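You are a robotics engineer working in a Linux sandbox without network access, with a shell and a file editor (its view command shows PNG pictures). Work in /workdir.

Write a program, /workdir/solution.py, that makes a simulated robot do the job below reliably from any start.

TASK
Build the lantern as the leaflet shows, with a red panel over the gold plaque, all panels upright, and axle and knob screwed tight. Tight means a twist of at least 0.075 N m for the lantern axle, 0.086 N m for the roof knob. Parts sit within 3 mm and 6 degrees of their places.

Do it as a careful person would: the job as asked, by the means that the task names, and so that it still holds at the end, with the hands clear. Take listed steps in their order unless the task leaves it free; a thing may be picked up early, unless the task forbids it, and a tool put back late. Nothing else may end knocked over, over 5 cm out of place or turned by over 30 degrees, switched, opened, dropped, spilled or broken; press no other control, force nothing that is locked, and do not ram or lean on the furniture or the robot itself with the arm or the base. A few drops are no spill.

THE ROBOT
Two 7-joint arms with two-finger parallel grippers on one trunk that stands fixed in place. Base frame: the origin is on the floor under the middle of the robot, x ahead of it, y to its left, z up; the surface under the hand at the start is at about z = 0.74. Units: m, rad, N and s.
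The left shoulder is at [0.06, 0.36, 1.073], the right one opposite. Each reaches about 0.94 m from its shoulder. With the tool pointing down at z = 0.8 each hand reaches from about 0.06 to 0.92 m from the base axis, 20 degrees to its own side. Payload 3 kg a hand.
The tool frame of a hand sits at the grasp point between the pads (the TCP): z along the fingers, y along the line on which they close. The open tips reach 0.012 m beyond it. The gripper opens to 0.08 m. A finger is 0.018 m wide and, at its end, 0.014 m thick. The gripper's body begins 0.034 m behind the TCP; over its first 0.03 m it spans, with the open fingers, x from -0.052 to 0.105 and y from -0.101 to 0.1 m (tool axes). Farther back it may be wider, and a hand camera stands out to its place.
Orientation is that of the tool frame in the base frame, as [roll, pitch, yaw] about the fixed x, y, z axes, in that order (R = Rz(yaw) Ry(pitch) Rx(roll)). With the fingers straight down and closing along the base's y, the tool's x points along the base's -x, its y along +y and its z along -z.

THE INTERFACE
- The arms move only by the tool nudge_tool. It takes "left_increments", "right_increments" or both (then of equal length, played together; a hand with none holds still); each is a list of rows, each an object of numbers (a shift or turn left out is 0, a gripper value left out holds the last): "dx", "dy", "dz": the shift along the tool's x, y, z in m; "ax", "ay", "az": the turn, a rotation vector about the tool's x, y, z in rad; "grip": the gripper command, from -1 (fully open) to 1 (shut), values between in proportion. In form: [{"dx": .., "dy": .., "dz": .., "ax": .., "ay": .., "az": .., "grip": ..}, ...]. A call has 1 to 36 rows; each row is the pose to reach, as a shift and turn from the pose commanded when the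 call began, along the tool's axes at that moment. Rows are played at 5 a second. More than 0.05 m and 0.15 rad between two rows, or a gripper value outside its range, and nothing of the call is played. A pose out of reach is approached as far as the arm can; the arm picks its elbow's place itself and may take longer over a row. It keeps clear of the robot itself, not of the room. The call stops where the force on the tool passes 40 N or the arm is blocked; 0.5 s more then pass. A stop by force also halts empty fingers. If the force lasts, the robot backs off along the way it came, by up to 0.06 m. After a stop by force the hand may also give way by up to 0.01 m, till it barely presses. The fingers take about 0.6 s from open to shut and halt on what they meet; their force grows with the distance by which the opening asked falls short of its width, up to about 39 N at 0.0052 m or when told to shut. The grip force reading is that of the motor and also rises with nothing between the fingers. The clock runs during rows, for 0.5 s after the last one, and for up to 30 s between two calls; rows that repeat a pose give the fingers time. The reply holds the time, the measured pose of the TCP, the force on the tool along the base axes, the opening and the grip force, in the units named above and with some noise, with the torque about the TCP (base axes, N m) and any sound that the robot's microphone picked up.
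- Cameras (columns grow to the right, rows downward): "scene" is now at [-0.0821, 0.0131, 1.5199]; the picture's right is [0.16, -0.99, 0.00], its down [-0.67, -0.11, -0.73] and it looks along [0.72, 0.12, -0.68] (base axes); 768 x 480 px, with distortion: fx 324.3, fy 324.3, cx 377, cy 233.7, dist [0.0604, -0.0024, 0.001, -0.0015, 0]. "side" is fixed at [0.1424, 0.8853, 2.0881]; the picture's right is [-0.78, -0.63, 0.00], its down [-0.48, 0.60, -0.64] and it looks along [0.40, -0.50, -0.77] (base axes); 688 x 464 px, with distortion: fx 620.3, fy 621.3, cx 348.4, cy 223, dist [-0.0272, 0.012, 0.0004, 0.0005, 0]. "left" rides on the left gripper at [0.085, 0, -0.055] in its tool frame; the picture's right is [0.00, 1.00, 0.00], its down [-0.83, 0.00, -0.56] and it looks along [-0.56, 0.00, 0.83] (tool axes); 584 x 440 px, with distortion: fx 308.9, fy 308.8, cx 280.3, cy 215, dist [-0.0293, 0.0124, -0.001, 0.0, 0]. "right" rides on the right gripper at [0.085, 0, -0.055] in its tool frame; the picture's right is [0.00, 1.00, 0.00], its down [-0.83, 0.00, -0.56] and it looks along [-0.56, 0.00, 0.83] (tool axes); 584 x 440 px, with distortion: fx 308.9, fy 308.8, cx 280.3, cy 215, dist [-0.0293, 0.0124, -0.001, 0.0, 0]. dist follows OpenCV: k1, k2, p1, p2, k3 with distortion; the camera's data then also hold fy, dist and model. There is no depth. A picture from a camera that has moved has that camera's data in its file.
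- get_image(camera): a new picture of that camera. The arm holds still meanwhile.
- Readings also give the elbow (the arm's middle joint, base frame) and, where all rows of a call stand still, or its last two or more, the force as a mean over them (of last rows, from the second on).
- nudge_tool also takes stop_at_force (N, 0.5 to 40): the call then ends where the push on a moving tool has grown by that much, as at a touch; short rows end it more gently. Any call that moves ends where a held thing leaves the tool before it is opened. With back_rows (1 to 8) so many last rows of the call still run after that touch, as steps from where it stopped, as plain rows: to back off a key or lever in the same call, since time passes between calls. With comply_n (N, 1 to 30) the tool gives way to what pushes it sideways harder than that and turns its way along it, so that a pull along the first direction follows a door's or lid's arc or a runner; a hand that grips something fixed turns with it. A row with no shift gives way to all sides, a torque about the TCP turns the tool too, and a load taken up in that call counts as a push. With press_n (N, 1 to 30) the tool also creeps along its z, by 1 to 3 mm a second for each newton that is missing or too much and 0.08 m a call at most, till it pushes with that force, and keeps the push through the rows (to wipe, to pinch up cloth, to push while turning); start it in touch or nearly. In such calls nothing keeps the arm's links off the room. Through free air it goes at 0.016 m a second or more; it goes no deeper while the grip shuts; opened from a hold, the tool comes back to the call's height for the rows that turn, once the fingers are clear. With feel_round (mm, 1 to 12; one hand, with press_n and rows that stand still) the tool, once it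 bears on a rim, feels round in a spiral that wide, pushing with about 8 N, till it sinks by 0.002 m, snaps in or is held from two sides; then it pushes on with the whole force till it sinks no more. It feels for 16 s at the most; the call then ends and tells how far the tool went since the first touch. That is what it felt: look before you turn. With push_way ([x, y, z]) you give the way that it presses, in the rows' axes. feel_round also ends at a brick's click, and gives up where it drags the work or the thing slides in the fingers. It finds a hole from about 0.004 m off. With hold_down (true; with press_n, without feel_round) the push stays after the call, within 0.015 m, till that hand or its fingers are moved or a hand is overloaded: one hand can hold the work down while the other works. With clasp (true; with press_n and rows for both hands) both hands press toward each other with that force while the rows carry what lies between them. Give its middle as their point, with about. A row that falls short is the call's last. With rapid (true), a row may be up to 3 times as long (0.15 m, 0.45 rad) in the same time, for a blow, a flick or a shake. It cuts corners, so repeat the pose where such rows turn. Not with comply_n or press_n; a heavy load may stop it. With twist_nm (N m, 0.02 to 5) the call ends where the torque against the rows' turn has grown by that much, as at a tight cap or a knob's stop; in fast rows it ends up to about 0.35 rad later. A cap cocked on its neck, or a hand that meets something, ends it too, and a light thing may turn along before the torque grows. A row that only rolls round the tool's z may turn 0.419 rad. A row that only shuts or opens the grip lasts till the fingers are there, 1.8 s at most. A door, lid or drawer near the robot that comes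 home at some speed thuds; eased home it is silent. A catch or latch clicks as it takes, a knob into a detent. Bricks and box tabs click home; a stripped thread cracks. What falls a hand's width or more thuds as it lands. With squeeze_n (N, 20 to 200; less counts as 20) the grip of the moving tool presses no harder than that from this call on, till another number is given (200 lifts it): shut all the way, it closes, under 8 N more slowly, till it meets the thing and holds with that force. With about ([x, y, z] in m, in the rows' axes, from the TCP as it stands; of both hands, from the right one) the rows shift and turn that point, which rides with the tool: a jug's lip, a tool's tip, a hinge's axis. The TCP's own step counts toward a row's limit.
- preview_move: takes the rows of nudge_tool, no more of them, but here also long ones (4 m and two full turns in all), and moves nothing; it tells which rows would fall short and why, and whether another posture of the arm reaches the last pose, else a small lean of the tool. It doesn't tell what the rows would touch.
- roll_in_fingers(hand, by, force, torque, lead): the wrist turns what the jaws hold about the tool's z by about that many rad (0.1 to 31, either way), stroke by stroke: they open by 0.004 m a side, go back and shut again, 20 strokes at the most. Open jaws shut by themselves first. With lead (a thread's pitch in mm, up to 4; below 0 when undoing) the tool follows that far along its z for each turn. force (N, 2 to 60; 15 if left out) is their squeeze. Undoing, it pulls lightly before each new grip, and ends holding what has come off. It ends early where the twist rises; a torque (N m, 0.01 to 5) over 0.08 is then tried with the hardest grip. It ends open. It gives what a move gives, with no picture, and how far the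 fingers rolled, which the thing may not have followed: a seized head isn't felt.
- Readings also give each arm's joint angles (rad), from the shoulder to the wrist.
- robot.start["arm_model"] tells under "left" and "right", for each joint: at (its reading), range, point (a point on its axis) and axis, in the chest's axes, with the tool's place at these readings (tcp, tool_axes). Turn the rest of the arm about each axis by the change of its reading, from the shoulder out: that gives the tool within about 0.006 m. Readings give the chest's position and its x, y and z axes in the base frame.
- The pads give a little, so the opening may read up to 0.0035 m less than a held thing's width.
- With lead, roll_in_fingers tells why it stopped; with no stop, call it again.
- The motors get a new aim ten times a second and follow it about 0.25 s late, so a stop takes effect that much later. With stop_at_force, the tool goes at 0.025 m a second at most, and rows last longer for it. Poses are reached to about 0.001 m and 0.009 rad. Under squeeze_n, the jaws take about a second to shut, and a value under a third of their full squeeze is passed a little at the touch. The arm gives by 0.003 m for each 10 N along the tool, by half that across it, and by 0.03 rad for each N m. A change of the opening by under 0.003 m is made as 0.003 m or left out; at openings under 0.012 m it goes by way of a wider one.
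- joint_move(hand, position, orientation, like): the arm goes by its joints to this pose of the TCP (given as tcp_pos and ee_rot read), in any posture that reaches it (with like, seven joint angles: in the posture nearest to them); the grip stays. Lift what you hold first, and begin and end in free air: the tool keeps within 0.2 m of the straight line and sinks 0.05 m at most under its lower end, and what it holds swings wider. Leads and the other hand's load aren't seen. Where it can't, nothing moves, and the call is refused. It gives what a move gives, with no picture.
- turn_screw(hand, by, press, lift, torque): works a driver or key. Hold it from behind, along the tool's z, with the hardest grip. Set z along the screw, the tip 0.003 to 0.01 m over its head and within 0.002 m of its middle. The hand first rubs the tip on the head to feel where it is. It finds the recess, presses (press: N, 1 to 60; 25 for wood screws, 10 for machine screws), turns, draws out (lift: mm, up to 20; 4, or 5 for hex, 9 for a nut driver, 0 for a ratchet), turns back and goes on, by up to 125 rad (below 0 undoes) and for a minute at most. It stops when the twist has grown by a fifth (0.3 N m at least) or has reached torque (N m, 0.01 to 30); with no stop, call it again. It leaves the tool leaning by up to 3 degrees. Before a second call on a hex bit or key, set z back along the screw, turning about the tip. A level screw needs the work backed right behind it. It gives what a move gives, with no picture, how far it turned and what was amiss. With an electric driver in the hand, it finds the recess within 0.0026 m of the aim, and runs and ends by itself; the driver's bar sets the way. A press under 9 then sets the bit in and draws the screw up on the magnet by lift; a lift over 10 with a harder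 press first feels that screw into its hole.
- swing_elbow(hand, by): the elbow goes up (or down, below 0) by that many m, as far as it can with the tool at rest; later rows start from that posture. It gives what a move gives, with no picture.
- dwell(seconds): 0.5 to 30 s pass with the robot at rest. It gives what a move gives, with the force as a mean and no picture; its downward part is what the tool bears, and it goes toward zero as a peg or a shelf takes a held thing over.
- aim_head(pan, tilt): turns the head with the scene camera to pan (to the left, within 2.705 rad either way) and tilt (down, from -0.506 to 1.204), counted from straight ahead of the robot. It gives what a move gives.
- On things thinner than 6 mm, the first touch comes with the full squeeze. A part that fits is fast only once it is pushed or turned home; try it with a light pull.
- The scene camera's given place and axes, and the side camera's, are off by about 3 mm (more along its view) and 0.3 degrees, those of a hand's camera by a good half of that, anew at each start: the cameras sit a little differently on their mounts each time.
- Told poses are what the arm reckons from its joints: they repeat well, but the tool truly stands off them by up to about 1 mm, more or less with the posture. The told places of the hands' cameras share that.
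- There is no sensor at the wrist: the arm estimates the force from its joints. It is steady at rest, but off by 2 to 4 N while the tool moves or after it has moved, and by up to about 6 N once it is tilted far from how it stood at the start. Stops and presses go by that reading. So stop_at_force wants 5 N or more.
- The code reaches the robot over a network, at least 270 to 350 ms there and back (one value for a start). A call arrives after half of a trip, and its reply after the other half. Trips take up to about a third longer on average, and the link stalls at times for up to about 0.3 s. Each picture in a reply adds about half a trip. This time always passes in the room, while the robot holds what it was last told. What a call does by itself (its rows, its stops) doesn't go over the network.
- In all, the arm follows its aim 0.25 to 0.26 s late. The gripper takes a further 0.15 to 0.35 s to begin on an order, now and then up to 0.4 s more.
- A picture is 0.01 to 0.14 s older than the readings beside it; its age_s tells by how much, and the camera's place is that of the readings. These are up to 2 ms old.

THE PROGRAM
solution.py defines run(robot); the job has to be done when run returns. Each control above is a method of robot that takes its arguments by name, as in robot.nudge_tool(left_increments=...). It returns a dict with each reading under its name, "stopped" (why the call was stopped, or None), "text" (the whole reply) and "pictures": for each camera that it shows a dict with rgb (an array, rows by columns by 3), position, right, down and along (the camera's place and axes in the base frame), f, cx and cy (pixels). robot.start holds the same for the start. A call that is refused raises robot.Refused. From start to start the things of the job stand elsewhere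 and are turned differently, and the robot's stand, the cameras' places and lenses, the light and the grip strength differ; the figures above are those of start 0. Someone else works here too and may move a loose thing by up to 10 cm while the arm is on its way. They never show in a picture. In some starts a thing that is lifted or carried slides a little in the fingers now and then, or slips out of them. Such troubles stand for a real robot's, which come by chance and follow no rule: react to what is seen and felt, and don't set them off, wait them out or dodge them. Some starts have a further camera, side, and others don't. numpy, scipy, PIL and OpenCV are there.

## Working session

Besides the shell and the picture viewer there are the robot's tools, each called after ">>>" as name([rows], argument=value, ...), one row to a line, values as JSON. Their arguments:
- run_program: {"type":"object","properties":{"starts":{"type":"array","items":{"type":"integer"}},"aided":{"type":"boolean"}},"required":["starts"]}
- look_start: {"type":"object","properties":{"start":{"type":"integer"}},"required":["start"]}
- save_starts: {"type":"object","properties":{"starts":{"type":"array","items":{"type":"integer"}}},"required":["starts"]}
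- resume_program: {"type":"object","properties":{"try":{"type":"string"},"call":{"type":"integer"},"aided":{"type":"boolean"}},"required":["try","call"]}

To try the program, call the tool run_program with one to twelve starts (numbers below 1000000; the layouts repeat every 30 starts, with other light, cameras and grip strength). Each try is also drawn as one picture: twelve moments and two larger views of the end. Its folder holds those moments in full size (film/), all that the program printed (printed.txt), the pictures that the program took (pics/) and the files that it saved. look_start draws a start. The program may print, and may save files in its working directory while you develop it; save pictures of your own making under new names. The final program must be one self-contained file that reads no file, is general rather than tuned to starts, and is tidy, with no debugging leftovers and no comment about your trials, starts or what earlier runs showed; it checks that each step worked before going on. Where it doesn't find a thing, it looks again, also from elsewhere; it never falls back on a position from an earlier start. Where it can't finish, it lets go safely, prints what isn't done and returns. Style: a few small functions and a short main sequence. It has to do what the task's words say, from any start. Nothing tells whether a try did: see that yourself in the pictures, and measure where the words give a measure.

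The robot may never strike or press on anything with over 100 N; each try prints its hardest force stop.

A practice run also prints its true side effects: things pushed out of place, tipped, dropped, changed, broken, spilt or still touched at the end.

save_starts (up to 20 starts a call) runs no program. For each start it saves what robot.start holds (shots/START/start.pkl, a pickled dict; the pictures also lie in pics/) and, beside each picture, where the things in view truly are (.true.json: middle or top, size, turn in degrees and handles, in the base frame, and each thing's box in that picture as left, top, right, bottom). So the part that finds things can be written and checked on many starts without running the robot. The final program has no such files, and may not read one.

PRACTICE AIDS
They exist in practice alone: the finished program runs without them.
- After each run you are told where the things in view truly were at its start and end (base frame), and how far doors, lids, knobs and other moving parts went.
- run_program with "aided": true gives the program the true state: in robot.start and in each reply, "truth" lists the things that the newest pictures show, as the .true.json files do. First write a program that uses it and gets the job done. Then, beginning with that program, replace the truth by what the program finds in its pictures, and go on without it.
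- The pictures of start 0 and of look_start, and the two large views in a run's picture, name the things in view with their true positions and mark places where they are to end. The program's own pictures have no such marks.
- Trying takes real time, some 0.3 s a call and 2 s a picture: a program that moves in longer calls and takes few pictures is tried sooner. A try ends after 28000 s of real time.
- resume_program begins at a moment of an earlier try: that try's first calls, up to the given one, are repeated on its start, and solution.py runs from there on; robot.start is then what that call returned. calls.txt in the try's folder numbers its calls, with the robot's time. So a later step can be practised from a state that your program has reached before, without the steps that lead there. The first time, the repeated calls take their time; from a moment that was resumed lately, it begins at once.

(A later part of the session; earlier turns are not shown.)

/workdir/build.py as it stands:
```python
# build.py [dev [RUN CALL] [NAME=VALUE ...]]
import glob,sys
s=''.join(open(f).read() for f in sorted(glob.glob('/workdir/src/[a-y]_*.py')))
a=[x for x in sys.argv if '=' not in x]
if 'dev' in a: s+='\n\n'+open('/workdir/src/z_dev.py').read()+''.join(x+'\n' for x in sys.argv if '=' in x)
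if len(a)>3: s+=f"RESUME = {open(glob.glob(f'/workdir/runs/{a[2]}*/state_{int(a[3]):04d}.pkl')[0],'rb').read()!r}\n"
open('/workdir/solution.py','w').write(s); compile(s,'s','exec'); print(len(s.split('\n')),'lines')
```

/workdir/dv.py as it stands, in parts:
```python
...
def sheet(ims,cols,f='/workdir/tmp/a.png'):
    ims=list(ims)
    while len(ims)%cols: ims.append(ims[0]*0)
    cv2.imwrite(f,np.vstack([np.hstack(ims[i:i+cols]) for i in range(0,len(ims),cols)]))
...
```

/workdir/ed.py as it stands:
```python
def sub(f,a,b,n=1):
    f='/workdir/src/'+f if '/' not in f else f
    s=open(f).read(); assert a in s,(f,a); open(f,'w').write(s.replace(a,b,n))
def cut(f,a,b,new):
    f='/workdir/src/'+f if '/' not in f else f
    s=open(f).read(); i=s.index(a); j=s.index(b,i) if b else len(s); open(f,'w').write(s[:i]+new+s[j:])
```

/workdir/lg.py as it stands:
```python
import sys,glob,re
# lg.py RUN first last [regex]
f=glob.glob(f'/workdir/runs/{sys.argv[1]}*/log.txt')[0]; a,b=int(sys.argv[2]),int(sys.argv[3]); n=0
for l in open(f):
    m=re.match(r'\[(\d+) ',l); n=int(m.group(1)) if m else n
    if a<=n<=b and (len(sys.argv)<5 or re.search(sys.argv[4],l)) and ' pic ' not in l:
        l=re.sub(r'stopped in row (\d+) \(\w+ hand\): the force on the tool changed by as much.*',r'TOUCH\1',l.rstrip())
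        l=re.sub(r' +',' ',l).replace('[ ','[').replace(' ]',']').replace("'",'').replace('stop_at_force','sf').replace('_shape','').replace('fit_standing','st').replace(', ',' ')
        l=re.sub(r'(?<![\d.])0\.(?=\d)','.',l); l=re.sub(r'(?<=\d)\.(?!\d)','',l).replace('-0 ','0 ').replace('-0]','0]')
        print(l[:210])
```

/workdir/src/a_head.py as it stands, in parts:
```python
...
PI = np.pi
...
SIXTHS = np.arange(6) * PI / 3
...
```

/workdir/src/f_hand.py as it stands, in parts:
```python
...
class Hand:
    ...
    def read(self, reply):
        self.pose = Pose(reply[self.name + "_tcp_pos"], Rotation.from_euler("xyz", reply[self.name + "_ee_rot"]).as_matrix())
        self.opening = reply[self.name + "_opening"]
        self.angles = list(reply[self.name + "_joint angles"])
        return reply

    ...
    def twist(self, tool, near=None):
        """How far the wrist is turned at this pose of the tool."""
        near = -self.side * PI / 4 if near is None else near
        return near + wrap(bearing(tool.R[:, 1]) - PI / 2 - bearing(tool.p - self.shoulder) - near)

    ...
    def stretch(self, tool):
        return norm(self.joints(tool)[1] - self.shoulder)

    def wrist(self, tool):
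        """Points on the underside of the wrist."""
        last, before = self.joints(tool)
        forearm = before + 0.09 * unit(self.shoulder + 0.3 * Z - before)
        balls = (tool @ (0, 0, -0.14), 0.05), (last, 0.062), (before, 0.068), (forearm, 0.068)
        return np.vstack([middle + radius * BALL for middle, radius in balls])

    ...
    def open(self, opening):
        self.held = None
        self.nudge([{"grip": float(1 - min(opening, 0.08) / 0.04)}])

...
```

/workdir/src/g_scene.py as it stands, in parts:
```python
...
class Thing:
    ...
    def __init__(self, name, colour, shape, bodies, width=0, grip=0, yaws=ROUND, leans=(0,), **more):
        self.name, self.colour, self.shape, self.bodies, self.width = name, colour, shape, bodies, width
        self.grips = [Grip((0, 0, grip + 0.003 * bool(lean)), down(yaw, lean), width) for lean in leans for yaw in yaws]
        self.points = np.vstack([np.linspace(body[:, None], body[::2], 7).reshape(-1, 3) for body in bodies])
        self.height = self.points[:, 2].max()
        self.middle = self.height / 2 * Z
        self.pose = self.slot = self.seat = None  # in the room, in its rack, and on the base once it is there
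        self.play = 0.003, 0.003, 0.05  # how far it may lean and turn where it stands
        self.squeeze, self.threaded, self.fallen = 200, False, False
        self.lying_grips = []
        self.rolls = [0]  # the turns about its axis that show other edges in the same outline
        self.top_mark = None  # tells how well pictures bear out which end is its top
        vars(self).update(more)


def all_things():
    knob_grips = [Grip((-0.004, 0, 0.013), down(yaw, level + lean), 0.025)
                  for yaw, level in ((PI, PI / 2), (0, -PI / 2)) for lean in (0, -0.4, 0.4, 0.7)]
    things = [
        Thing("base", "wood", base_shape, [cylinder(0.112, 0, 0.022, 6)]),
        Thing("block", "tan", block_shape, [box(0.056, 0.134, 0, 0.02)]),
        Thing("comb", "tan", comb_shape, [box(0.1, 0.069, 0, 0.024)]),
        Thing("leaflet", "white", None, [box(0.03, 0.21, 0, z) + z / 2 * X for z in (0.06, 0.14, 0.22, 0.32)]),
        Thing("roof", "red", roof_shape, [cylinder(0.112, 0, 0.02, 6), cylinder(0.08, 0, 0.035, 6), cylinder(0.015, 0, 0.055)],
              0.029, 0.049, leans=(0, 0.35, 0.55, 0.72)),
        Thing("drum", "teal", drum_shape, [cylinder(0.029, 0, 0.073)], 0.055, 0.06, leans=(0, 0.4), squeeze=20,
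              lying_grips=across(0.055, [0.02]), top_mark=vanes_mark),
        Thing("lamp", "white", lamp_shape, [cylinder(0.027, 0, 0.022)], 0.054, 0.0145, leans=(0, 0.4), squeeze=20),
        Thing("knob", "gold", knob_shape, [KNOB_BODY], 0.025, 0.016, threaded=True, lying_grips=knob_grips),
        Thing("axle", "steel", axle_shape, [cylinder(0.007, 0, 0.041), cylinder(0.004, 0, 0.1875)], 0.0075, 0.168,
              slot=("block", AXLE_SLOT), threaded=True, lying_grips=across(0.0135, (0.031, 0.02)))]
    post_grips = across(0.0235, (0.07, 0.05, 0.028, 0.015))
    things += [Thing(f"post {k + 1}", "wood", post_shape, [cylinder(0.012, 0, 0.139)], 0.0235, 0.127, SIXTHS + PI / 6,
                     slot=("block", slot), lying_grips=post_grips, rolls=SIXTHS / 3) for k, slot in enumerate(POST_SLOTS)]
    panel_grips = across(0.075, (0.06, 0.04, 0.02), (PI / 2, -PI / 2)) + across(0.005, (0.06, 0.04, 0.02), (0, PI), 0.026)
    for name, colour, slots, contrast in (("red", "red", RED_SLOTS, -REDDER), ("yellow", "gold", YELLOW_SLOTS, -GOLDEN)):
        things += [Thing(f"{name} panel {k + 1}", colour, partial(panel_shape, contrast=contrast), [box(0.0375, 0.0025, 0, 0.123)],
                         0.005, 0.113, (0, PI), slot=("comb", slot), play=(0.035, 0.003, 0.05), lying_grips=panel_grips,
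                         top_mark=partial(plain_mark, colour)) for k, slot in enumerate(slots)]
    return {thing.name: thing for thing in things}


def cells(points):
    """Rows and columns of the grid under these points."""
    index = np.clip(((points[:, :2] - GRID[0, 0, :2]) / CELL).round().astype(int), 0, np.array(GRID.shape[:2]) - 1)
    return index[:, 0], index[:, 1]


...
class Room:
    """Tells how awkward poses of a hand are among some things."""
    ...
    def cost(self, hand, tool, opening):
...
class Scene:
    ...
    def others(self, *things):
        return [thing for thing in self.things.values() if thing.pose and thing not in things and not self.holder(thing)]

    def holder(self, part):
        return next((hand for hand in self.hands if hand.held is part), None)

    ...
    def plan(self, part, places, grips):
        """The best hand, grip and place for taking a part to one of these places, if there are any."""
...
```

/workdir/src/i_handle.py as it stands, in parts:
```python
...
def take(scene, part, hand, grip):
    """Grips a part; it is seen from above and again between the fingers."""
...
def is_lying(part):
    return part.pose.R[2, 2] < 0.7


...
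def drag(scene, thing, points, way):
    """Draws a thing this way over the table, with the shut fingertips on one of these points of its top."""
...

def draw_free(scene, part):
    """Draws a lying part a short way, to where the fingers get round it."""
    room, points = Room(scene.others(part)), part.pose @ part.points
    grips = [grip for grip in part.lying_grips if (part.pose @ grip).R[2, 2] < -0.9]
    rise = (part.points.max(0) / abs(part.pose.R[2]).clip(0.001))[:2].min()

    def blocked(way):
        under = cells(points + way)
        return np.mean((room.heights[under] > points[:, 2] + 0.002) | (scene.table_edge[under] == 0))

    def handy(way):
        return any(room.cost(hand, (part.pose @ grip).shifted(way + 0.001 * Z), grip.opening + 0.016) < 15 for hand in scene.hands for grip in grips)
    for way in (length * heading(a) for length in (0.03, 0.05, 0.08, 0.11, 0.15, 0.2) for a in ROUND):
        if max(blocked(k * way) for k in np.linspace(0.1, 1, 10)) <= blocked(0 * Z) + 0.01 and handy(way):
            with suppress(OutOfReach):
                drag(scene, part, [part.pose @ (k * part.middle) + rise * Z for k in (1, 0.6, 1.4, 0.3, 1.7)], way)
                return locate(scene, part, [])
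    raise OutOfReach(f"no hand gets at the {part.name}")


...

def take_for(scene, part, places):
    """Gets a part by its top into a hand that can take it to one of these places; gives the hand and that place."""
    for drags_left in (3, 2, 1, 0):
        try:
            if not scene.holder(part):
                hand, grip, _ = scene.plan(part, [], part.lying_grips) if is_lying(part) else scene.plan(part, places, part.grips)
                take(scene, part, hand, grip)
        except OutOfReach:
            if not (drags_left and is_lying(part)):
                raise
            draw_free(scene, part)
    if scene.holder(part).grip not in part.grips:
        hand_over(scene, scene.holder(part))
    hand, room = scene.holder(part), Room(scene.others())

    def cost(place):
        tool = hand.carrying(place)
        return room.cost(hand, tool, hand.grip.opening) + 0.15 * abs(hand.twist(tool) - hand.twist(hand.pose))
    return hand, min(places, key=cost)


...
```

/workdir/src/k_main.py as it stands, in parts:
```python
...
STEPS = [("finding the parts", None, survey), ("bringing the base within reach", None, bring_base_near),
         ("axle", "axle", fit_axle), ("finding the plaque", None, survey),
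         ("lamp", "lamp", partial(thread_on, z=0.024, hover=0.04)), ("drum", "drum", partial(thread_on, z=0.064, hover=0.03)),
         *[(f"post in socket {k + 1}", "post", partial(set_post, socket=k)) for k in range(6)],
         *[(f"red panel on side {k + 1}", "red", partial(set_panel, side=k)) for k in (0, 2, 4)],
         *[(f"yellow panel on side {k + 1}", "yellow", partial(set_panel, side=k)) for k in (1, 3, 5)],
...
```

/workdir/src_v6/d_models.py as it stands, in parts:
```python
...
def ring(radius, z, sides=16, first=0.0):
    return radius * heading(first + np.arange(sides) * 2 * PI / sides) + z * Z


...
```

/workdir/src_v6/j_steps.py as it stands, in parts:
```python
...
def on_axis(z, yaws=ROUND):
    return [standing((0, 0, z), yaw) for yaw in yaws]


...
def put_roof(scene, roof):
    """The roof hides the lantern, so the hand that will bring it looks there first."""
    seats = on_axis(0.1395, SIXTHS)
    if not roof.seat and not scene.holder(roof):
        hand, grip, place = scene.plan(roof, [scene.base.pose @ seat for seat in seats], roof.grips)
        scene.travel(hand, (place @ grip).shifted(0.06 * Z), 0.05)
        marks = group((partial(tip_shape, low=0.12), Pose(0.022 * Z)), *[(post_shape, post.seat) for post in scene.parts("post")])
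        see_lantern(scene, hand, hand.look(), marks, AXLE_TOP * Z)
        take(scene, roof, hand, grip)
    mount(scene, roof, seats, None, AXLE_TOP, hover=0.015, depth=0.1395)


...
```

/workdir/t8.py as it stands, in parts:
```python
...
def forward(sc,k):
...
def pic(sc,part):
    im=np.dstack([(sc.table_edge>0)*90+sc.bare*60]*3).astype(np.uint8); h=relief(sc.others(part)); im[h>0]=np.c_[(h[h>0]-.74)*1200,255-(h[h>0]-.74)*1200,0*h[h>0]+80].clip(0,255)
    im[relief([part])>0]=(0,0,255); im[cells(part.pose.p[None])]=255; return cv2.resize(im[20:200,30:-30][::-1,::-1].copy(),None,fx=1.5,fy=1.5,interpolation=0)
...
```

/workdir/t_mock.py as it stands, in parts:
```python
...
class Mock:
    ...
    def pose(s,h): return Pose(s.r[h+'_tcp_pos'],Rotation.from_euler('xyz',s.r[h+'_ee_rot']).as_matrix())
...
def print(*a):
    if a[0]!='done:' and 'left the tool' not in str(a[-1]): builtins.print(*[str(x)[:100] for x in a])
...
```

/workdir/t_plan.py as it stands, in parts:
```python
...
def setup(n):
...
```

```bash
cd /workdir && grep -n "tilt" dv.py t*.py | cut -c1-160; sed -i 's/\btilt\b/tilt_of/g' dv.py; (python t_mock.py 0 $(seq 0 14) > tmp/m1.txt 2>&1 &  python t_mock.py 0 $(seq 15 29) > tmp/m2.txt 2>&1; wait); cat tmp/m1.txt tmp/m2.txt | cut -c1-200
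```

```text
dv.py:47:def tilt(P): return rotvec(P.R)
t4.py:85:        print(r,d['call'],d['part'],f'{s:.2f}',c.round(3),'tilt %.0f'%np.degrees(np.arccos(abs(P.R[2,2]))),'err',((c0-T['centre'])*1e3).round(),((c-T['
t5.py:24:    txt=f"{r} {d['call']} {d['part']} share {share:.2f} flip {flip:.2f} tilt {np.degrees(np.arccos(P.R[2,2])):.0f}/{T.get('tilt')} err {((out@part.midd
0 calls 207 pics 100 sim time 768 cpu 18 drops 0 drags 1
1 calls 223 pics 104 sim time 821 cpu 22 drops 0 drags 1
2 calls 214 pics 100 sim time 793 cpu 21 drops 0 drags 1
3 calls 212 pics 100 sim time 792 cpu 23 drops 0 drags 1
4 calls 193 pics 95 sim time 721 cpu 19 drops 0 drags 0
5 calls 212 pics 100 sim time 793 cpu 21 drops 0 drags 1
6 calls 224 pics 107 sim time 799 cpu 22 drops 0 drags 1
7 calls 217 pics 104 sim time 782 cpu 21 drops 0 drags 1
8 calls 229 pics 107 sim time 832 cpu 23 drops 0 drags 1
9 calls 229 pics 107 sim time 825 cpu 24 drops 0 drags 1
10 calls 219 pics 103 sim time 813 cpu 23 drops 0 drags 1
11 calls 226 pics 107 sim time 813 cpu 20 drops 0 drags 1
12 calls 211 pics 100 sim time 772 cpu 19 drops 0 drags 1
13 calls 221 pics 104 sim time 803 cpu 20 drops 0 drags 1
14 calls 229 pics 107 sim time 845 cpu 22 drops 0 drags 1
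15 calls 227 pics 108 sim time 827 cpu 22 drops 0 drags 2
16 calls 221 pics 103 sim time 809 cpu 21 drops 0 drags 1
17 calls 220 pics 103 sim time 807 cpu 22 drops 0 drags 1
18 calls 215 pics 103 sim time 791 cpu 22 drops 0 drags 1
trouble: no hand gets at the roof
trouble: no hand gets at the roof
trouble: no hand gets at the roof
trouble: no hand gets at the roof
trouble: no hand gets at the roof
trouble: no hand gets at the roof
trouble: no hand gets at the roof
trouble: no hand gets at the roof
Stopped: no success in 8 tries. Not done: roof, knob
19 calls 271 pics 113 sim time 843 cpu 28 drops 0 drags 1
20 calls 216 pics 104 sim time 772 cpu 21 drops 0 drags 1
21 calls 208 pics 100 sim time 767 cpu 20 drops 0 drags 1
22 calls 220 pics 103 sim time 814 cpu 22 drops 0 drags 1
23 calls 220 pics 103 sim time 805 cpu 23 drops 0 drags 1
24 calls 232 pics 108 sim time 843 cpu 25 drops 0 drags 2
25 calls 218 pics 104 sim time 793 cpu 21 drops 0 drags 1
26 calls 228 pics 107 sim time 829 cpu 22 drops 0 drags 1
27 calls 239 pics 111 sim time 908 cpu 28 drops 0 drags 2
28 calls 208 pics 100 sim time 770 cpu 20 drops 0 drags 1
29 calls 212 pics 100 sim time 775 cpu 19 drops 0 drags 1
```

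```bash
cd /workdir && cat > t9.py <<'E'
import sys; NS=list(map(int,sys.argv[1:])); sys.argv=[0,'post']
exec(open('t8.py').read().split('ims=[]; bad')[0])
for n in NS:
    Scene=_S; SC=setup(n); k=[i for i,s in enumerate(STEPS) if s[1]=='roof'][0]; forward(SC,k); roof=SC.things['roof']; room=Room(SC.others(roof))
    res=[]
    for h in SC.hands:
        for g in roof.grips:
            T=roof.pose@g; c=room.cost(h,T,g.opening)
            w=h.wrist(T); res.append((c,h.name,round(float(np.arccos(-T.R[2,2])),2),round(h.stretch(T),3),round(h.twist(T),2),[int((w[:,2]<gr[cells(w)]).sum()) for _,gr in room.grown],min(room.cost(h,SC.base.pose@s@g,g.opening) for s in on_axis(.1395,SIXTHS))))
    ok=[r for r in res if r[0]+r[-1]<np.inf]
    builtins.print(n,roof.pose.p.round(2),len(ok),'best %.1f'%min([r[0]+r[-1] for r in ok]+[99]), 'least stretch',min(r[3] for r in res))
    if len(NS)<3:
        for r in sorted(res,key=lambda r:r[3])[:14]: builtins.print(r)
        builtins.print(SC.things['leaflet'].pose.p,SC.things['leaflet'].pose.yaw); sheet([pic(SC,roof)],1)
E
python t9.py 19; python t9.py $(seq 0 29)
```

```text
(no output)
```

```bash
cd /workdir && sed -i 's/^import sys; NS=list(map(int,sys.argv\[1:\]))/import sys; NS9=list(map(int,sys.argv[1:]))/; s/for n in NS:/for n in NS9:/; s/len(NS)/len(NS9)/' t9.py; python t9.py 19; python t9.py $(seq 0 29)
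```

```text
19 [0.95 0.29 0.74] 0 best 99.0 least stretch 0.711
(inf, 'left', 0.72, np.float64(0.711), np.float64(-3.19), [0, 0, 0, 0, 0], np.float64(2.1069705358112847))
(inf, 'left', 0.72, np.float64(0.712), np.float64(-2.93), [0, 0, 0, 0, 0], np.float64(2.2276701646480985))
(inf, 'left', 0.72, np.float64(0.714), np.float64(-3.45), [0, 0, 0, 0, 0], np.float64(2.2426581879259353))
(inf, 'left', 0.72, np.float64(0.718), np.float64(-2.66), [0, 0, 0, 0, 0], np.float64(2.122968004042029))
(inf, 'left', 0.55, np.float64(0.722), np.float64(-3.19), [0, 0, 0, 0, 0], np.float64(2.0392100241579594))
(inf, 'left', 0.72, np.float64(0.722), np.float64(-3.71), [0, 0, 0, 0, 0], np.float64(2.122968004042029))
(inf, 'left', 0.55, np.float64(0.724), np.float64(-2.93), [0, 0, 0, 0, 0], np.float64(2.2704387497318477))
(inf, 'left', 0.55, np.float64(0.725), np.float64(-3.45), [0, 0, 0, 0, 0], np.float64(2.0290954377778627))
(inf, 'left', 0.55, np.float64(0.73), np.float64(-2.66), [0, 0, 0, 0, 0], np.float64(2.1777676805200703))
(inf, 'left', 0.72, np.float64(0.732), np.float64(-2.4), [0, 0, 0, 0, 0], np.float64(2.2426581879259486))
(inf, 'left', 0.55, np.float64(0.734), np.float64(-3.71), [0, 0, 0, 0, 0], np.float64(2.1777676805200703))
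(inf, 'left', 0.72, np.float64(0.738), np.float64(2.31), [0, 0, 0, 0, 0], np.float64(2.227670164648099))
(inf, 'left', 0.55, np.float64(0.742), np.float64(-2.4), [0, 0, 0, 0, 0], np.float64(2.0290954377778627))
(inf, 'left', 0.35, np.float64(0.745), np.float64(-3.19), [0, 0, 0, 0, 0], np.float64(1.7701175015300556))
[1.124 0.322 0.74 ] 0.0
0 [0.95 0.4  0.74] 1 best 5.8 least stretch 0.711
1 [0.9  0.24 0.74] 9 best 4.0 least stretch 0.674
2 [0.87 0.23 0.74] 12 best 3.0 least stretch 0.645
3 [0.8  0.41 0.74] 49 best 1.4 least stretch 0.565
4 [0.81 0.33 0.74] 46 best 1.3 least stretch 0.577
5 [0.86 0.45 0.74] 35 best 2.7 least stretch 0.625
6 [0.88 0.21 0.74] 12 best 3.3 least stretch 0.653
7 [0.84 0.32 0.74] 37 best 2.6 least stretch 0.611
8 [0.85 0.34 0.74] 38 best 2.7 least stretch 0.614
9 [0.83 0.27 0.74] 39 best 2.3 least stretch 0.603
10 [0.86 0.32 0.74] 36 best 2.7 least stretch 0.623
11 [0.87 0.2  0.74] 13 best 3.1 least stretch 0.649
12 [0.9  0.3  0.74] 11 best 3.6 least stretch 0.661
13 [0.88 0.31 0.74] 13 best 2.9 least stretch 0.646
14 [0.81 0.3  0.74] 45 best 1.3 least stretch 0.579
15 [0.91 0.32 0.74] 9 best 3.7 least stretch 0.671
16 [0.91 0.24 0.74] 5 best 4.3 least stretch 0.684
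17 [0.87 0.2  0.74] 13 best 3.1 least stretch 0.647
18 [0.89 0.38 0.74] 11 best 3.4 least stretch 0.655
19 [0.95 0.29 0.74] 0 best 99.0 least stretch 0.711
20 [0.79 0.2  0.74] 46 best 1.7 least stretch 0.576
21 [0.89 0.26 0.74] 10 best 3.6 least stretch 0.664
22 [0.9  0.32 0.74] 9 best 3.7 least stretch 0.669
23 [0.9  0.29 0.74] 11 best 3.5 least stretch 0.662
24 [0.82 0.36 0.74] 42 best 1.3 least stretch 0.588
25 [0.85 0.32 0.74] 36 best 2.7 least stretch 0.616
26 [0.84 0.2  0.74] 36 best 2.9 least stretch 0.622
27 [0.88 0.44 0.74] 14 best 2.9 least stretch 0.644
28 [0.86 0.29 0.74] 16 best 2.8 least stretch 0.626
29 [0.86 0.36 0.74] 36 best 2.7 least stretch 0.625
```

```bash
cd /workdir && grep -H "plan roof" runs/*/log.txt | cut -c1-220; ls runs
```

```text
runs/024_start37/log.txt:[278 663s]   plan roof left twists 0.06 -0.36 stretch 0.701 0.592 cost 1.3 1.1 lean 0.00 [0.6339 0.0015 0.8795] 0.1s
003_start0
004_start0
005_start4
006_start4
007_start30
007_start31
007_start32
007_start33
007_start34
007_start35
008_start4
009_start4
010_start4
011_start4
012_start4
013_start4
014_start4
015_start4
016_start4
017_start4
018_start4
019_start4
020_start4
021_start22
022_start4
023_start36
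023_start42
023_start48
023_start49
024_start37
024_start43
024_start51
024_start55
025_start60
025_start61
025_start62
025_start63
025_start65
025_start66
025_start68
025_start69
026_start60
027_start70
027_start71
027_start72
027_start73
```

```bash
cd /workdir && python - <<'E'
from ed import *
i='i_handle.py'
cut(i,'def draw_free(','    def blocked(','''def draw_free(scene, part):
    """Draws a part a short way, to where the fingers get round it."""
    room, points = Room(scene.others(part)), part.pose @ part.points
    grips = [grip for grip in (part.lying_grips if is_lying(part) else part.grips) if (part.pose @ grip).R[2, 2] < -0.9]
    rise = (part.points.max(0) / abs(part.pose.R[2]).clip(0.001))[:2].min()
    back = [part.pose @ (k * part.middle) + rise * Z for k in (1, 0.6, 1.4, 0.3, 1.7)] if is_lying(part) else part.pose @ part.top

''')
sub(i,'drag(scene, part, [part.pose @ (k * part.middle) + rise * Z for k in (1, 0.6, 1.4, 0.3, 1.7)], way)','drag(scene, part, back, way)')
cut(i,'def take_for(','    if scene.holder(part).grip not','''def plan_pick(scene, part, places):
    """The hand, grip and place for a part; one that no hand gets at is drawn free first, unless that would topple it."""
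    for drags_left in (3, 2, 1, 0):
        try:
            return scene.plan(part, [], part.lying_grips) if is_lying(part) else scene.plan(part, places, part.grips)
        except OutOfReach:
            if not drags_left or part.height > 0.1 and not is_lying(part):
                raise
            draw_free(scene, part)


def take_for(scene, part, places):
    """Gets a part by its top into a hand that can take it to one of these places; gives the hand and that place."""
    if not scene.holder(part):
        take(scene, part, *plan_pick(scene, part, places)[:2])
''')
sub('j_steps.py','hand, grip, place = scene.plan(roof, [scene.base.pose @ seat for seat in seats], roof.grips)','hand, grip, place = plan_pick(scene, roof, [scene.base.pose @ seat for seat in seats])')
g='g_scene.py'
sub(g,'        self.middle = self.height / 2 * Z\n','        self.middle, self.top = self.height / 2 * Z, [self.height * Z]\n')
sub(g,'leans=(0, 0.35, 0.55, 0.72)),','leans=(0, 0.35, 0.55, 0.72), top=ring(0.065, 0.024, 6, PI / 6)),')
E
python build.py; python t_mock.py 0 19 0 49
```

```text
1519 lines
19 calls 231 pics 108 sim time 860 cpu 25 drops 0 drags 2
0 calls 207 pics 100 sim time 768 cpu 20 drops 0 drags 1Traceback (most recent call last):
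  File "/workdir/t_mock.py", line 64, in <module>
    Scene=_S; SC=setup(n); m=Mock(n); SC.robot=m; STAT.clear()
                 ~~~~~^^^
  File "<string>", line 5, in setup
  File "<string>", line 3, in __init__
FileNotFoundError: [Errno 2] No such file or directory: 'shots/49/start.pkl'
```

```bash
cd /workdir && python build.py dev
```

```text
1614 lines
```

>>> run_program(starts=[79,90,76,102])

```text
start 79: the program ran to its end; ended at 1591 s after 588 calls; force stops 3, the hardest at 40 N; side effects: none; picture: runs/028_start79/film.png
truly, at the start (base frame, m): lantern base middle [0.858, 0.03, 0.759], turned -80.0 degrees; ring lamp middle [0.659, 0.127, 0.75], turned -51.0 degrees; carp drum middle [0.657, 0.033, 0.775], turned 7.0 degrees; grooved post middle [0.661, 0.454, 0.817], turned 13.0 degrees; grooved post middle [0.678, 0.381, 0.817], turned 13.0 degrees; grooved post middle [0.696, 0.308, 0.817], turned 13.0 degrees; grooved post middle [0.725, 0.469, 0.817], turned 13.0 degrees; grooved post middle [0.742, 0.396, 0.817], turned 13.0 degrees; grooved post middle [0.76, 0.323, 0.817], turned 13.0 degrees; red silk panel middle [0.727, -0.208, 0.809], turned -76.0 degrees; yellow silk panel middle [0.754, -0.315, 0.809], turned -76.0 degrees; red silk panel middle [0.777, -0.195, 0.809], turned -76.0 degrees; yellow silk panel middle [0.805, -0.302, 0.809], turned -76.0 degrees; red silk panel middle [0.828, -0.182, 0.809], turned -76.0 degrees; yellow silk panel middle [0.85, -0.29, 0.809], turned -76.0 degrees; lantern roof middle [0.947, 0.293, 0.767], turned 173.0 degrees
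truly, at the end (base frame, m): lantern base middle [0.658, 0.002, 0.759], turned -90.0 degrees; ring lamp middle [0.662, 0.002, 0.774], turned -81.0 degrees; carp drum middle [0.662, 0.003, 0.839], turned 6.0 degrees; grooved post middle [0.589, 0.045, 0.819], turned -90.0 degrees; grooved post middle [0.589, -0.041, 0.819], turned -30.0 degrees; grooved post middle [0.662, -0.083, 0.819], turned -90.0 degrees; grooved post middle [0.736, -0.04, 0.819], turned -30.0 degrees; grooved post middle [0.735, 0.045, 0.819], turned 31.0 degrees; grooved post middle [0.661, 0.087, 0.819], turned -30.0 degrees; red silk panel middle [0.589, 0.002, 0.825], turned -90.0 degrees; yellow silk panel middle [0.626, -0.062, 0.825], turned -30.0 degrees; red silk panel middle [0.7, -0.061, 0.825], turned -149.0 degrees; yellow silk panel middle [0.736, 0.004, 0.825], turned -90.0 degrees; red silk panel middle [0.698, 0.066, 0.825], turned 150.0 degrees; yellow silk panel middle [0.864, -0.289, 0.809], turned -78.0 degrees; lantern roof middle [0.947, 0.293, 0.767], turned 173.0 degrees
[56 185s] trouble: the left hand stopped in row 1 (left hand): the force on the tool passed its limit at 40 N (the readings are f
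[132 431s] trouble: the knob isn't seen where it was
[165 536s] trouble: the left hand stopped in row 1 (left hand): the force on the tool passed its limit at 40 N (the readings are f
[186 592s] trouble: the left hand stopped in row 3 (left hand): the force on the tool passed its limit at 40 N (the readings are f
[451 1303s] trouble: the yellow panel 3 isn't seen where it was
[470 1338s] trouble: can't find the base
[489 1377s] trouble: can't find the base
[508 1416s] trouble: can't find the base
[529 1458s] trouble: can't find the base
[548 1498s] trouble: can't find the base
[567 1538s] trouble: can't find the base
[586 1577s] trouble: can't find the base
[586 1577s] Stopped: no success in 8 tries. Not done: yellow panel on side 6, roof, knob
end at call 588 time 1590.7

start 90: the program ran to its end; ended at 1228 s after 482 calls; force stops 0; side effects: none; picture: runs/028_start90/film.png
truly, at the start (base frame, m): lantern base middle [0.862, 0.076, 0.759], turned -101.0 degrees; ring lamp middle [0.609, 0.21, 0.75], turned -122.0 degrees; carp drum middle [0.669, 0.007, 0.775], turned 178.0 degrees; grooved post middle [0.662, 0.505, 0.817], turned 0.0 degrees; grooved post middle [0.662, 0.43, 0.817], turned 0.0 degrees; grooved post middle [0.662, 0.355, 0.817], turned 0.0 degrees; grooved post middle [0.728, 0.505, 0.817], turned 0.0 degrees; grooved post middle [0.728, 0.43, 0.817], turned 0.0 degrees; grooved post middle [0.728, 0.355, 0.817], turned 0.0 degrees; red silk panel middle [0.67, -0.136, 0.809], turned -101.0 degrees; yellow silk panel middle [0.65, -0.244, 0.809], turned -101.0 degrees; red silk panel middle [0.721, -0.146, 0.809], turned -101.0 degrees; yellow silk panel middle [0.701, -0.254, 0.809], turned -101.0 degrees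; red silk panel middle [0.772, -0.155, 0.809], turned -101.0 degrees; yellow silk panel middle [0.747, -0.263, 0.809], turned -101.0 degrees; lantern roof middle [0.949, 0.404, 0.767], turned 79.0 degrees
truly, at the end (base frame, m): lantern base middle [0.653, 0.041, 0.759], turned -114.0 degrees; ring lamp middle [0.656, 0.039, 0.774], turned -85.0 degrees; carp drum middle [0.657, 0.038, 0.839], turned -172.0 degrees; grooved post middle [0.622, -0.039, 0.819], turned -114.0 degrees; grooved post middle [0.572, 0.03, 0.819], turned -55.0 degrees; grooved post middle [0.606, 0.108, 0.819], turned 6.0 degrees; grooved post middle [0.691, 0.118, 0.819], turned -54.0 degrees; grooved post middle [0.741, 0.049, 0.819], turned 6.0 degrees; grooved post middle [0.707, -0.029, 0.819], turned -54.0 degrees; red silk panel middle [0.589, 0.07, 0.825], turned -113.0 degrees; yellow silk panel middle [0.598, -0.006, 0.825], turned -54.0 degrees; red silk panel middle [0.664, -0.034, 0.825], turned -173.0 degrees; yellow silk panel middle [0.725, 0.011, 0.825], turned -114.0 degrees; red silk panel middle [0.716, 0.084, 0.825], turned -54.0 degrees; yellow silk panel middle [0.647, 0.112, 0.825], turned -174.0 degrees; lantern roof middle [0.695, 0.642, 0.778], turned -90.0 degrees
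[116 391s] trouble: the drum isn't seen where it was
[347 910s] trouble: the roof isn't seen in the fingers
[359 940s] trouble: the roof isn't seen in the fingers
[379 987s] trouble: can't find the base
[399 1041s] trouble: can't find the base
[423 1099s] trouble: can't find the base
[442 1137s] trouble: can't find the base
[461 1177s] trouble: can't find the base
[480 1216s] trouble: can't find the base
[480 1216s] Stopped: no success in 8 tries. Not done: roof, knob
end at call 482 time 1227.8

start 76: the program ran to its end; ended at 1052 s after 435 calls; force stops 0; side effects: none; picture: runs/028_start76/film.png
truly, at the start (base frame, m): lantern base middle [0.767, 0.0, 0.759], turned -98.0 degrees; ring lamp middle [0.568, 0.066, 0.75], turned -16.0 degrees; carp drum middle [0.588, -0.022, 0.775], turned -65.0 degrees; grooved post middle [0.568, 0.436, 0.817], turned -4.0 degrees; grooved post middle [0.563, 0.361, 0.817], turned -4.0 degrees; grooved post middle [0.558, 0.286, 0.817], turned -4.0 degrees; grooved post middle [0.634, 0.431, 0.817], turned -4.0 degrees; grooved post middle [0.629, 0.356, 0.817], turned -4.0 degrees; grooved post middle [0.623, 0.281, 0.817], turned -4.0 degrees; red silk panel middle [0.729, -0.212, 0.809], turned -127.0 degrees; yellow silk panel middle [0.663, -0.3, 0.809], turned -127.0 degrees; red silk panel middle [0.771, -0.243, 0.809], turned -127.0 degrees; yellow silk panel middle [0.704, -0.331, 0.809], turned -127.0 degrees; red silk panel middle [0.812, -0.275, 0.809], turned -127.0 degrees; yellow silk panel middle [0.742, -0.36, 0.809], turned -127.0 degrees; lantern roof middle [0.913, 0.242, 0.767], turned 1.0 degrees
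truly, at the end (base frame, m): lantern base middle [0.631, 0.002, 0.759], turned -125.0 degrees; ring lamp middle [0.634, 0.0, 0.774], turned -23.0 degrees; carp drum middle [0.633, 0.0, 0.839], turned -56.0 degrees; grooved post middle [0.585, -0.07, 0.819], turned -125.0 degrees; grooved post middle [0.549, 0.008, 0.819], turned -66.0 degrees; grooved post middle [0.599, 0.077, 0.819], turned -5.0 degrees; grooved post middle [0.683, 0.069, 0.819], turned -65.0 degrees; grooved post middle [0.718, -0.007, 0.819], turned -5.0 degrees; grooved post middle [0.67, -0.078, 0.819], turned -65.0 degrees; red silk panel middle [0.575, 0.043, 0.825], turned -126.0 degrees; yellow silk panel middle [0.567, -0.032, 0.825], turned -65.0 degrees; red silk panel middle [0.627, -0.073, 0.825], turned 175.0 degrees; yellow silk panel middle [0.694, -0.044, 0.825], turned -125.0 degrees; red silk panel middle [0.701, 0.031, 0.825], turned -65.0 degrees; yellow silk panel middle [0.64, 0.073, 0.825], turned 175.0 degrees; lantern roof middle [0.913, 0.242, 0.767], turned 1.0 degrees
[292 744s] trouble: the yellow panel 3 isn't seen in its place
[314 784s] trouble: can't find the base
[333 824s] trouble: can't find the base
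[352 864s] trouble: can't find the base
[373 908s] trouble: can't find the base
[392 950s] trouble: can't find the base
[411 991s] trouble: can't find the base
[430 1031s] trouble: can't find the base
[430 1031s] Stopped: no success in 8 tries. Not done: yellow panel on side 6, roof, knob
end at call 435 time 1051.5

start 102: the program ran to its end; ended at 856 s after 341 calls; force stops 1, the hardest at 44 N; side effects: none; picture: runs/028_start102/film.png
truly, at the start (base frame, m): lantern base middle [0.804, -0.029, 0.759], turned 89.0 degrees; ring lamp middle [0.5, 0.246, 0.75], turned -15.0 degrees; carp drum middle [0.615, -0.12, 0.775], turned 84.0 degrees; grooved post middle [0.588, 0.42, 0.817], turned -4.0 degrees; grooved post middle [0.582, 0.345, 0.817], turned -4.0 degrees; grooved post middle [0.576, 0.27, 0.817], turned -4.0 degrees; grooved post middle [0.653, 0.415, 0.817], turned -4.0 degrees; grooved post middle [0.648, 0.34, 0.817], turned -4.0 degrees; grooved post middle [0.642, 0.266, 0.817], turned -4.0 degrees; red silk panel middle [0.668, -0.298, 0.809], turned -75.0 degrees; yellow silk panel middle [0.696, -0.404, 0.809], turned -75.0 degrees; red silk panel middle [0.718, -0.285, 0.809], turned -75.0 degrees; yellow silk panel middle [0.746, -0.391, 0.809], turned -75.0 degrees; red silk panel middle [0.769, -0.272, 0.809], turned -75.0 degrees; yellow silk panel middle [0.792, -0.379, 0.809], turned -75.0 degrees; lantern roof middle [0.896, 0.302, 0.767], turned 106.0 degrees
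truly, at the end (base frame, m): lantern base middle [0.634, -0.001, 0.759], turned 90.0 degrees; ring lamp middle [0.5, 0.246, 0.75], turned -15.0 degrees; carp drum middle [0.492, -0.139, 0.775], turned 85.0 degrees; grooved post middle [0.588, 0.42, 0.817], turned -4.0 degrees; grooved post middle [0.582, 0.345, 0.817], turned -4.0 degrees; grooved post middle [0.576, 0.27, 0.817], turned -4.0 degrees; grooved post middle [0.653, 0.415, 0.817], turned -4.0 degrees; grooved post middle [0.648, 0.34, 0.817], turned -4.0 degrees; grooved post middle [0.642, 0.266, 0.817], turned -4.0 degrees; red silk panel middle [0.668, -0.298, 0.809], turned -75.0 degrees; yellow silk panel middle [0.696, -0.404, 0.809], turned -75.0 degrees; red silk panel middle [0.718, -0.285, 0.809], turned -75.0 degrees; yellow silk panel middle [0.746, -0.391, 0.809], turned -75.0 degrees; red silk panel middle [0.769, -0.272, 0.809], turned -75.0 degrees; yellow silk panel middle [0.792, -0.379, 0.809], turned -75.0 degrees; lantern roof middle [0.896, 0.302, 0.767], turned 106.0 degrees
[18 35s] trouble: the knob isn't seen where it was
[59 144s] trouble: the knob isn't seen where it was
[113 273s] trouble: the knob isn't seen where it was
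[183 472s] trouble: the left hand stopped in row 8 (left hand): the force on the tool passed its limit at 44 N (the readings are f
[205 525s] trouble: no hand gets at the axle
[230 584s] trouble: no hand gets at the axle
[252 636s] trouble: no hand gets at the axle
[273 673s] trouble: no hand gets over the axle
[295 738s] trouble: no hand gets at the axle
[317 794s] trouble: no hand gets at the axle
[339 848s] trouble: no hand gets at the axle
[339 848s] Stopped: no success in 8 tries. Not done: axle, finding the plaque, lamp, drum, post in socket 1, post in socket 2, post in socket 3, post in socket 4, 
end at call 341 time 856.0
```

```bash
cd /workdir; sed -i 's/print(l\[:210\])/print(l[:int(__import__("os").environ.get("W",210))])/' lg.py; cat > l <<'E'
#!/bin/sh
python /workdir/lg.py "$@" | grep -v '<genexpr>'
E
chmod +x l; ./l 028_start79 40 58 | cut -c1-260
```

```text
[40 117s] nudge l 16 [.5831 .2952 .826] F [.4 .0 -.4] o .0799 .1 q [-.1 .4 .3 2.3 -1.1 .6 -1]
[41 117s] knob [.581 .325 .7522] [.87 -.49 0] share .76
[41 117s] > stand_up knob
[41 117s] > draw_free knob
[41 117s] > drag knob
[42 125s] nudge l 28 [.5858 .3234 .7915] F [1.0 .9 .3] o .0 15.7 q [-.2 .5 .2 2.3 -.3 .4 .3]
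[43 127s] nudge l 1 {sf: 6} [.5862 .3231 .7776] F [.3 .4 .6] o .0 16.4 q [-.2 .5 .2 2.3 -.3 .4 .3] TOUCH1
[44 129s] nudge l 7 [.6105 .3368 .8102] F [.3 -.1 -.2] o .0 16.2 q [-.2 .5 .2 2.2 -.2 .5 .2]
[44 129s] > locate knob
[45 132s] nudge l 11 [.6093 .3325 .8842] F [-.5 .8 1.1] o .0799 .0 q [-.2 .4 .3 2.1 -.1 .9 .1]
[47 140s] nudge l 30 [.6339 .3342 .8838] F [.2 .3 -.6] o .0799 .1 q [-.4 .3 .4 2.2 -.5 .4 -2.5]
[49 147s] nudge l 27 [.6254 .3243 .9928] F [1.4 .9 -.7] o .0799 .1 q [-.3 .1 .3 2.2 .1 .8 .1]
[50 150s] nudge l 15 [.6206 .3197 .8846] F [.6 .6 -.9] o .0799 .0 q [-.2 .3 .3 2.2 .2 .6 1.4]
[51 150s] > hunt knob
[51 150s] hunt [.6141 .3284 .7597] [-.31 .03 .95]
[51 150s] > fit_any_way knob
[51 150s] fit fit_any_way knob [.6004 .3336 .7531] d [0 -.1 -.1] [-1 -2 4] share .71
[51 150s] fit fit_any_way knob [.6004 .3336 .7531] d [0 0 -.1] [-1 -3 3] share .71
[51 150s] fit_any_way [.616 .3282 .7532] [.95 -.32 .01] .71
[51 150s] located [.616 .3282 .7522] [1 0 0] axis [.95 -.32 0]
[52 172s] nudge l 25 [.6055 .3119 .9928] F [.2 .5 .0] o .0799 .1 q [-.2 0 .4 2.3 -.3 .7 -1]
[53 175s] nudge l 12 [.5975 .3102 .8246] F [-.5 .4 -.2] o .0799 .0 q [-.2 .4 .3 2.3 -1.2 .4 -1.2]
[54 175s] knob [.6008 .3331 .7522] [.94 -.35 0] share .76
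[54 175s] > stand_up knob
[54 175s] > draw_free knob
[54 175s] > drag knob
[55 183s] nudge l 28 [.6065 .332 .7919] F [.6 1.1 -2.2] o .0 21.3 q [-.2 .5 .3 2.2 -.3 .5 .3]
[56 185s] nudge l 1 {sf: 6} [.6075 .3314 .7779] F [1.1 .5 -.9] o .0007 1.8 q [-.2 .6 .2 2.2 -.3 .4 .3] stopped in row 1 (left hand): the force on the tool passed its limit at 40 N (the readings are from after t
[56 185s] PRINT trouble: the left hand stopped in row 1 (left hand): the force on the tool passed its limit at 40 N (the readings are from after the stop); the commanded pose is now the measured one
[56 185s] > recover
[57 187s] nudge l 1 [.6073 .3313 .7777] F [1.2 .7 -1.1] o .0158 .1 q [-.2 .6 .2 2.2 -.3 .4 .3]
[58 188s] nudge l 2 [.6071 .3317 .8277] F [.2 -.4 -.9] o .0158 .0 q [-.3 .4 .3 2.2 -.2 .5 .2]
```

View /workdir/runs/028_start79/film.png

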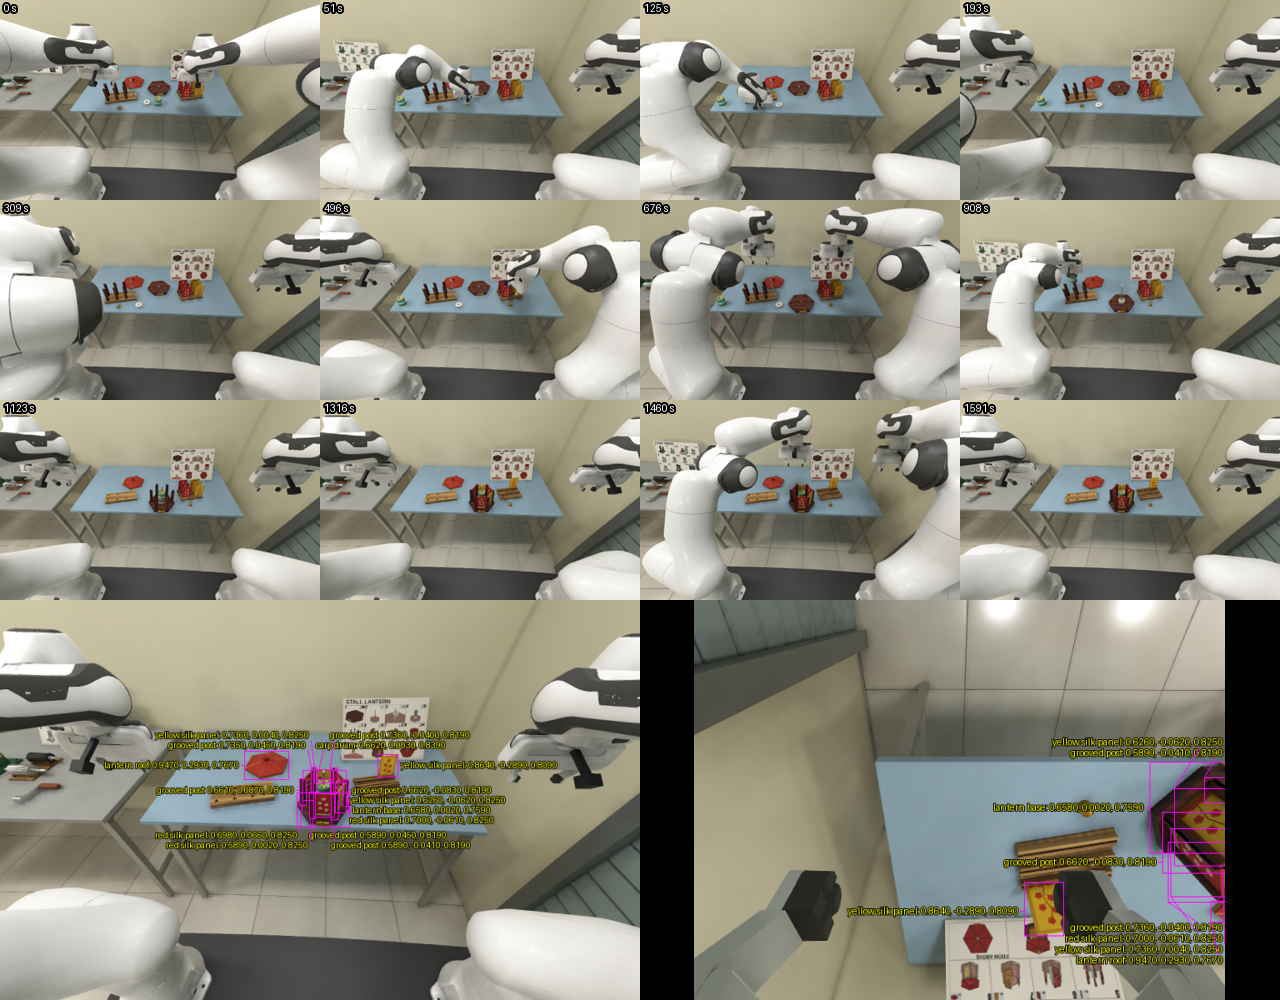

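```bash
cd /workdir && ./l 028_start79 0 39 'plan|knob|search|PRINT' | cut -c1-200;  ./l 028_start79 58 200 'plan|knob|PRINT|> |sf' | cut -c1-200 | grep -v -e hunt -e fit_any -e lay_down
```

```text
[5 5s] search [base] [.86 .03 .74] yaw .70 score .96
[5 5s] search [roof] [.94 .29 .74] yaw .96 score .87
[5 5s] search [] [.72 .358 .74] yaw .26 score .80
[5 5s] search [] [.788 -.25 .74] yaw -1.31 score .70
[5 5s] search [drum] [.656 .03 .74] yaw .00 score .55
[5 5s] search [leaflet] [1.004 -.318 .74] yaw .09 score .86
[5 5s] search [lamp] [.66 .13 .74] yaw .00 score .93
[5 5s] search [knob] [.592 .346 .74] yaw .00 score .94
[5 5s] knob [.5793 .3528 .7522] [.88 -.48 0] share .77
[5 5s] PRINT done: finding the parts
[5 5s] plan drum left [0 0 .06] .055 twists -.02 .04 stretch .596 .561 cost .1 .0 lean .00 [.632 .658 .74] .1s
[18 46s] plan lamp left [0 0 .0145] .054 twists .63 .55 stretch .566 .517 cost .2 .1 lean .00 [.628 .19 .74] .2s
[30 72s] knob [.5799 .3519 .7522] [.87 -.49 0] share .76
[30 72s] > stand_up knob
[30 72s] > draw_free knob
[30 72s] > drag knob
[33 85s] > locate knob
[39 98s] > hunt knob
[39 98s] > fit_any_way knob
[39 98s] fit fit_any_way knob [.5812 .3257 .7529] d [0 .1 0] [-1 -1 -3] share .68
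[39 98s] fit fit_any_way knob [.5812 .3257 .7529] d [0 0 0] [-1 -1 -2] share .68
[62 197s] > survey
[75 219s] > locate knob
[86 277s] knob [.601 .3329 .7522] [.94 -.35 0] share .76
[86 277s] > stand_up knob
[86 277s] > draw_free knob
[86 277s] > drag knob
[89 291s] > locate knob
[102 344s] knob [.5864 .3541 .7522] [.94 -.33 0] share .77
[102 344s] > stand_up knob
[102 344s] plan knob left [-.004 0 .013] .025 twists -.32 1.51 stretch .464 .690 cost 3.9 1.8 lean .00 [.808 .538 .7522] .0s
[102 344s] > take knob left
[104 351s] fit st knob [.5883 .3545 .7522] d [1.9 .4 0] [0 0 5] share .69
[106 355s] fit st knob [.5882 .3546 .7522] d [-.1 .1 0] [0 0 6] share .59
[110 368s] fit see_held knob [.8073 .5391 .7719] d [.1 .3 -.3] [0 0 2] share .63
[110 368s] fit see_held knob [.8072 .5395 .7717] d [0 .7 -.5] [0 0 1] share .63
[116 380s] knob [.8096 .5351 .7522] [-.2 .98 0] share .77
[116 380s] > stand_up knob
[116 380s] plan knob left [-.004 0 .013] .025 twists -1.61 -2.35 stretch .707 .694 cost 2.8 3.5 lean .54 [.656 -.238 .7425] .0s
[116 380s] > take knob left
[118 384s] fit st knob [.8093 .5351 .7522] d [-.3 0 0] [0 0 0] share .51
[120 388s] fit st knob [.809 .536 .7533] d [-.4 .9 1.1] [4 1 4] share .86
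[125 410s] fit see_held knob [.6547 -.2382 .7611] d [.2 .1 -.2] [-2 0 2] share .72
[125 410s] fit see_held knob [.6547 -.2383 .761] d [.2 .1 -.3] [-1 0 1] share .73
[132 431s] knob [.6645 -.223 .7522] [-.54 -.84 0] share .37
[132 431s] PRINT trouble: the knob isnt seen where it was
[132 431s] > recover
[138 444s] > survey
[151 467s] > locate knob
[162 521s] knob [.6521 -.2401 .74] [0 0 1] share .67
[162 521s] > drag base
[165 536s] PRINT trouble: the left hand stopped in row 1 (left hand): the force on the tool passed its limit at 40 N (the readings are from after the stop); the commanded pose is now the measured one
[165 536s] > recover
[171 549s] > survey
[179 570s] knob [.6522 -.2399 .74] [0 0 1] share .75
[179 570s] > drag base
[186 592s] PRINT trouble: the left hand stopped in row 3 (left hand): the force on the tool passed its limit at 40 N (the readings are from after the stop); the commanded pose is now the measured one
[186 592s] > recover
[194 608s] > survey
```

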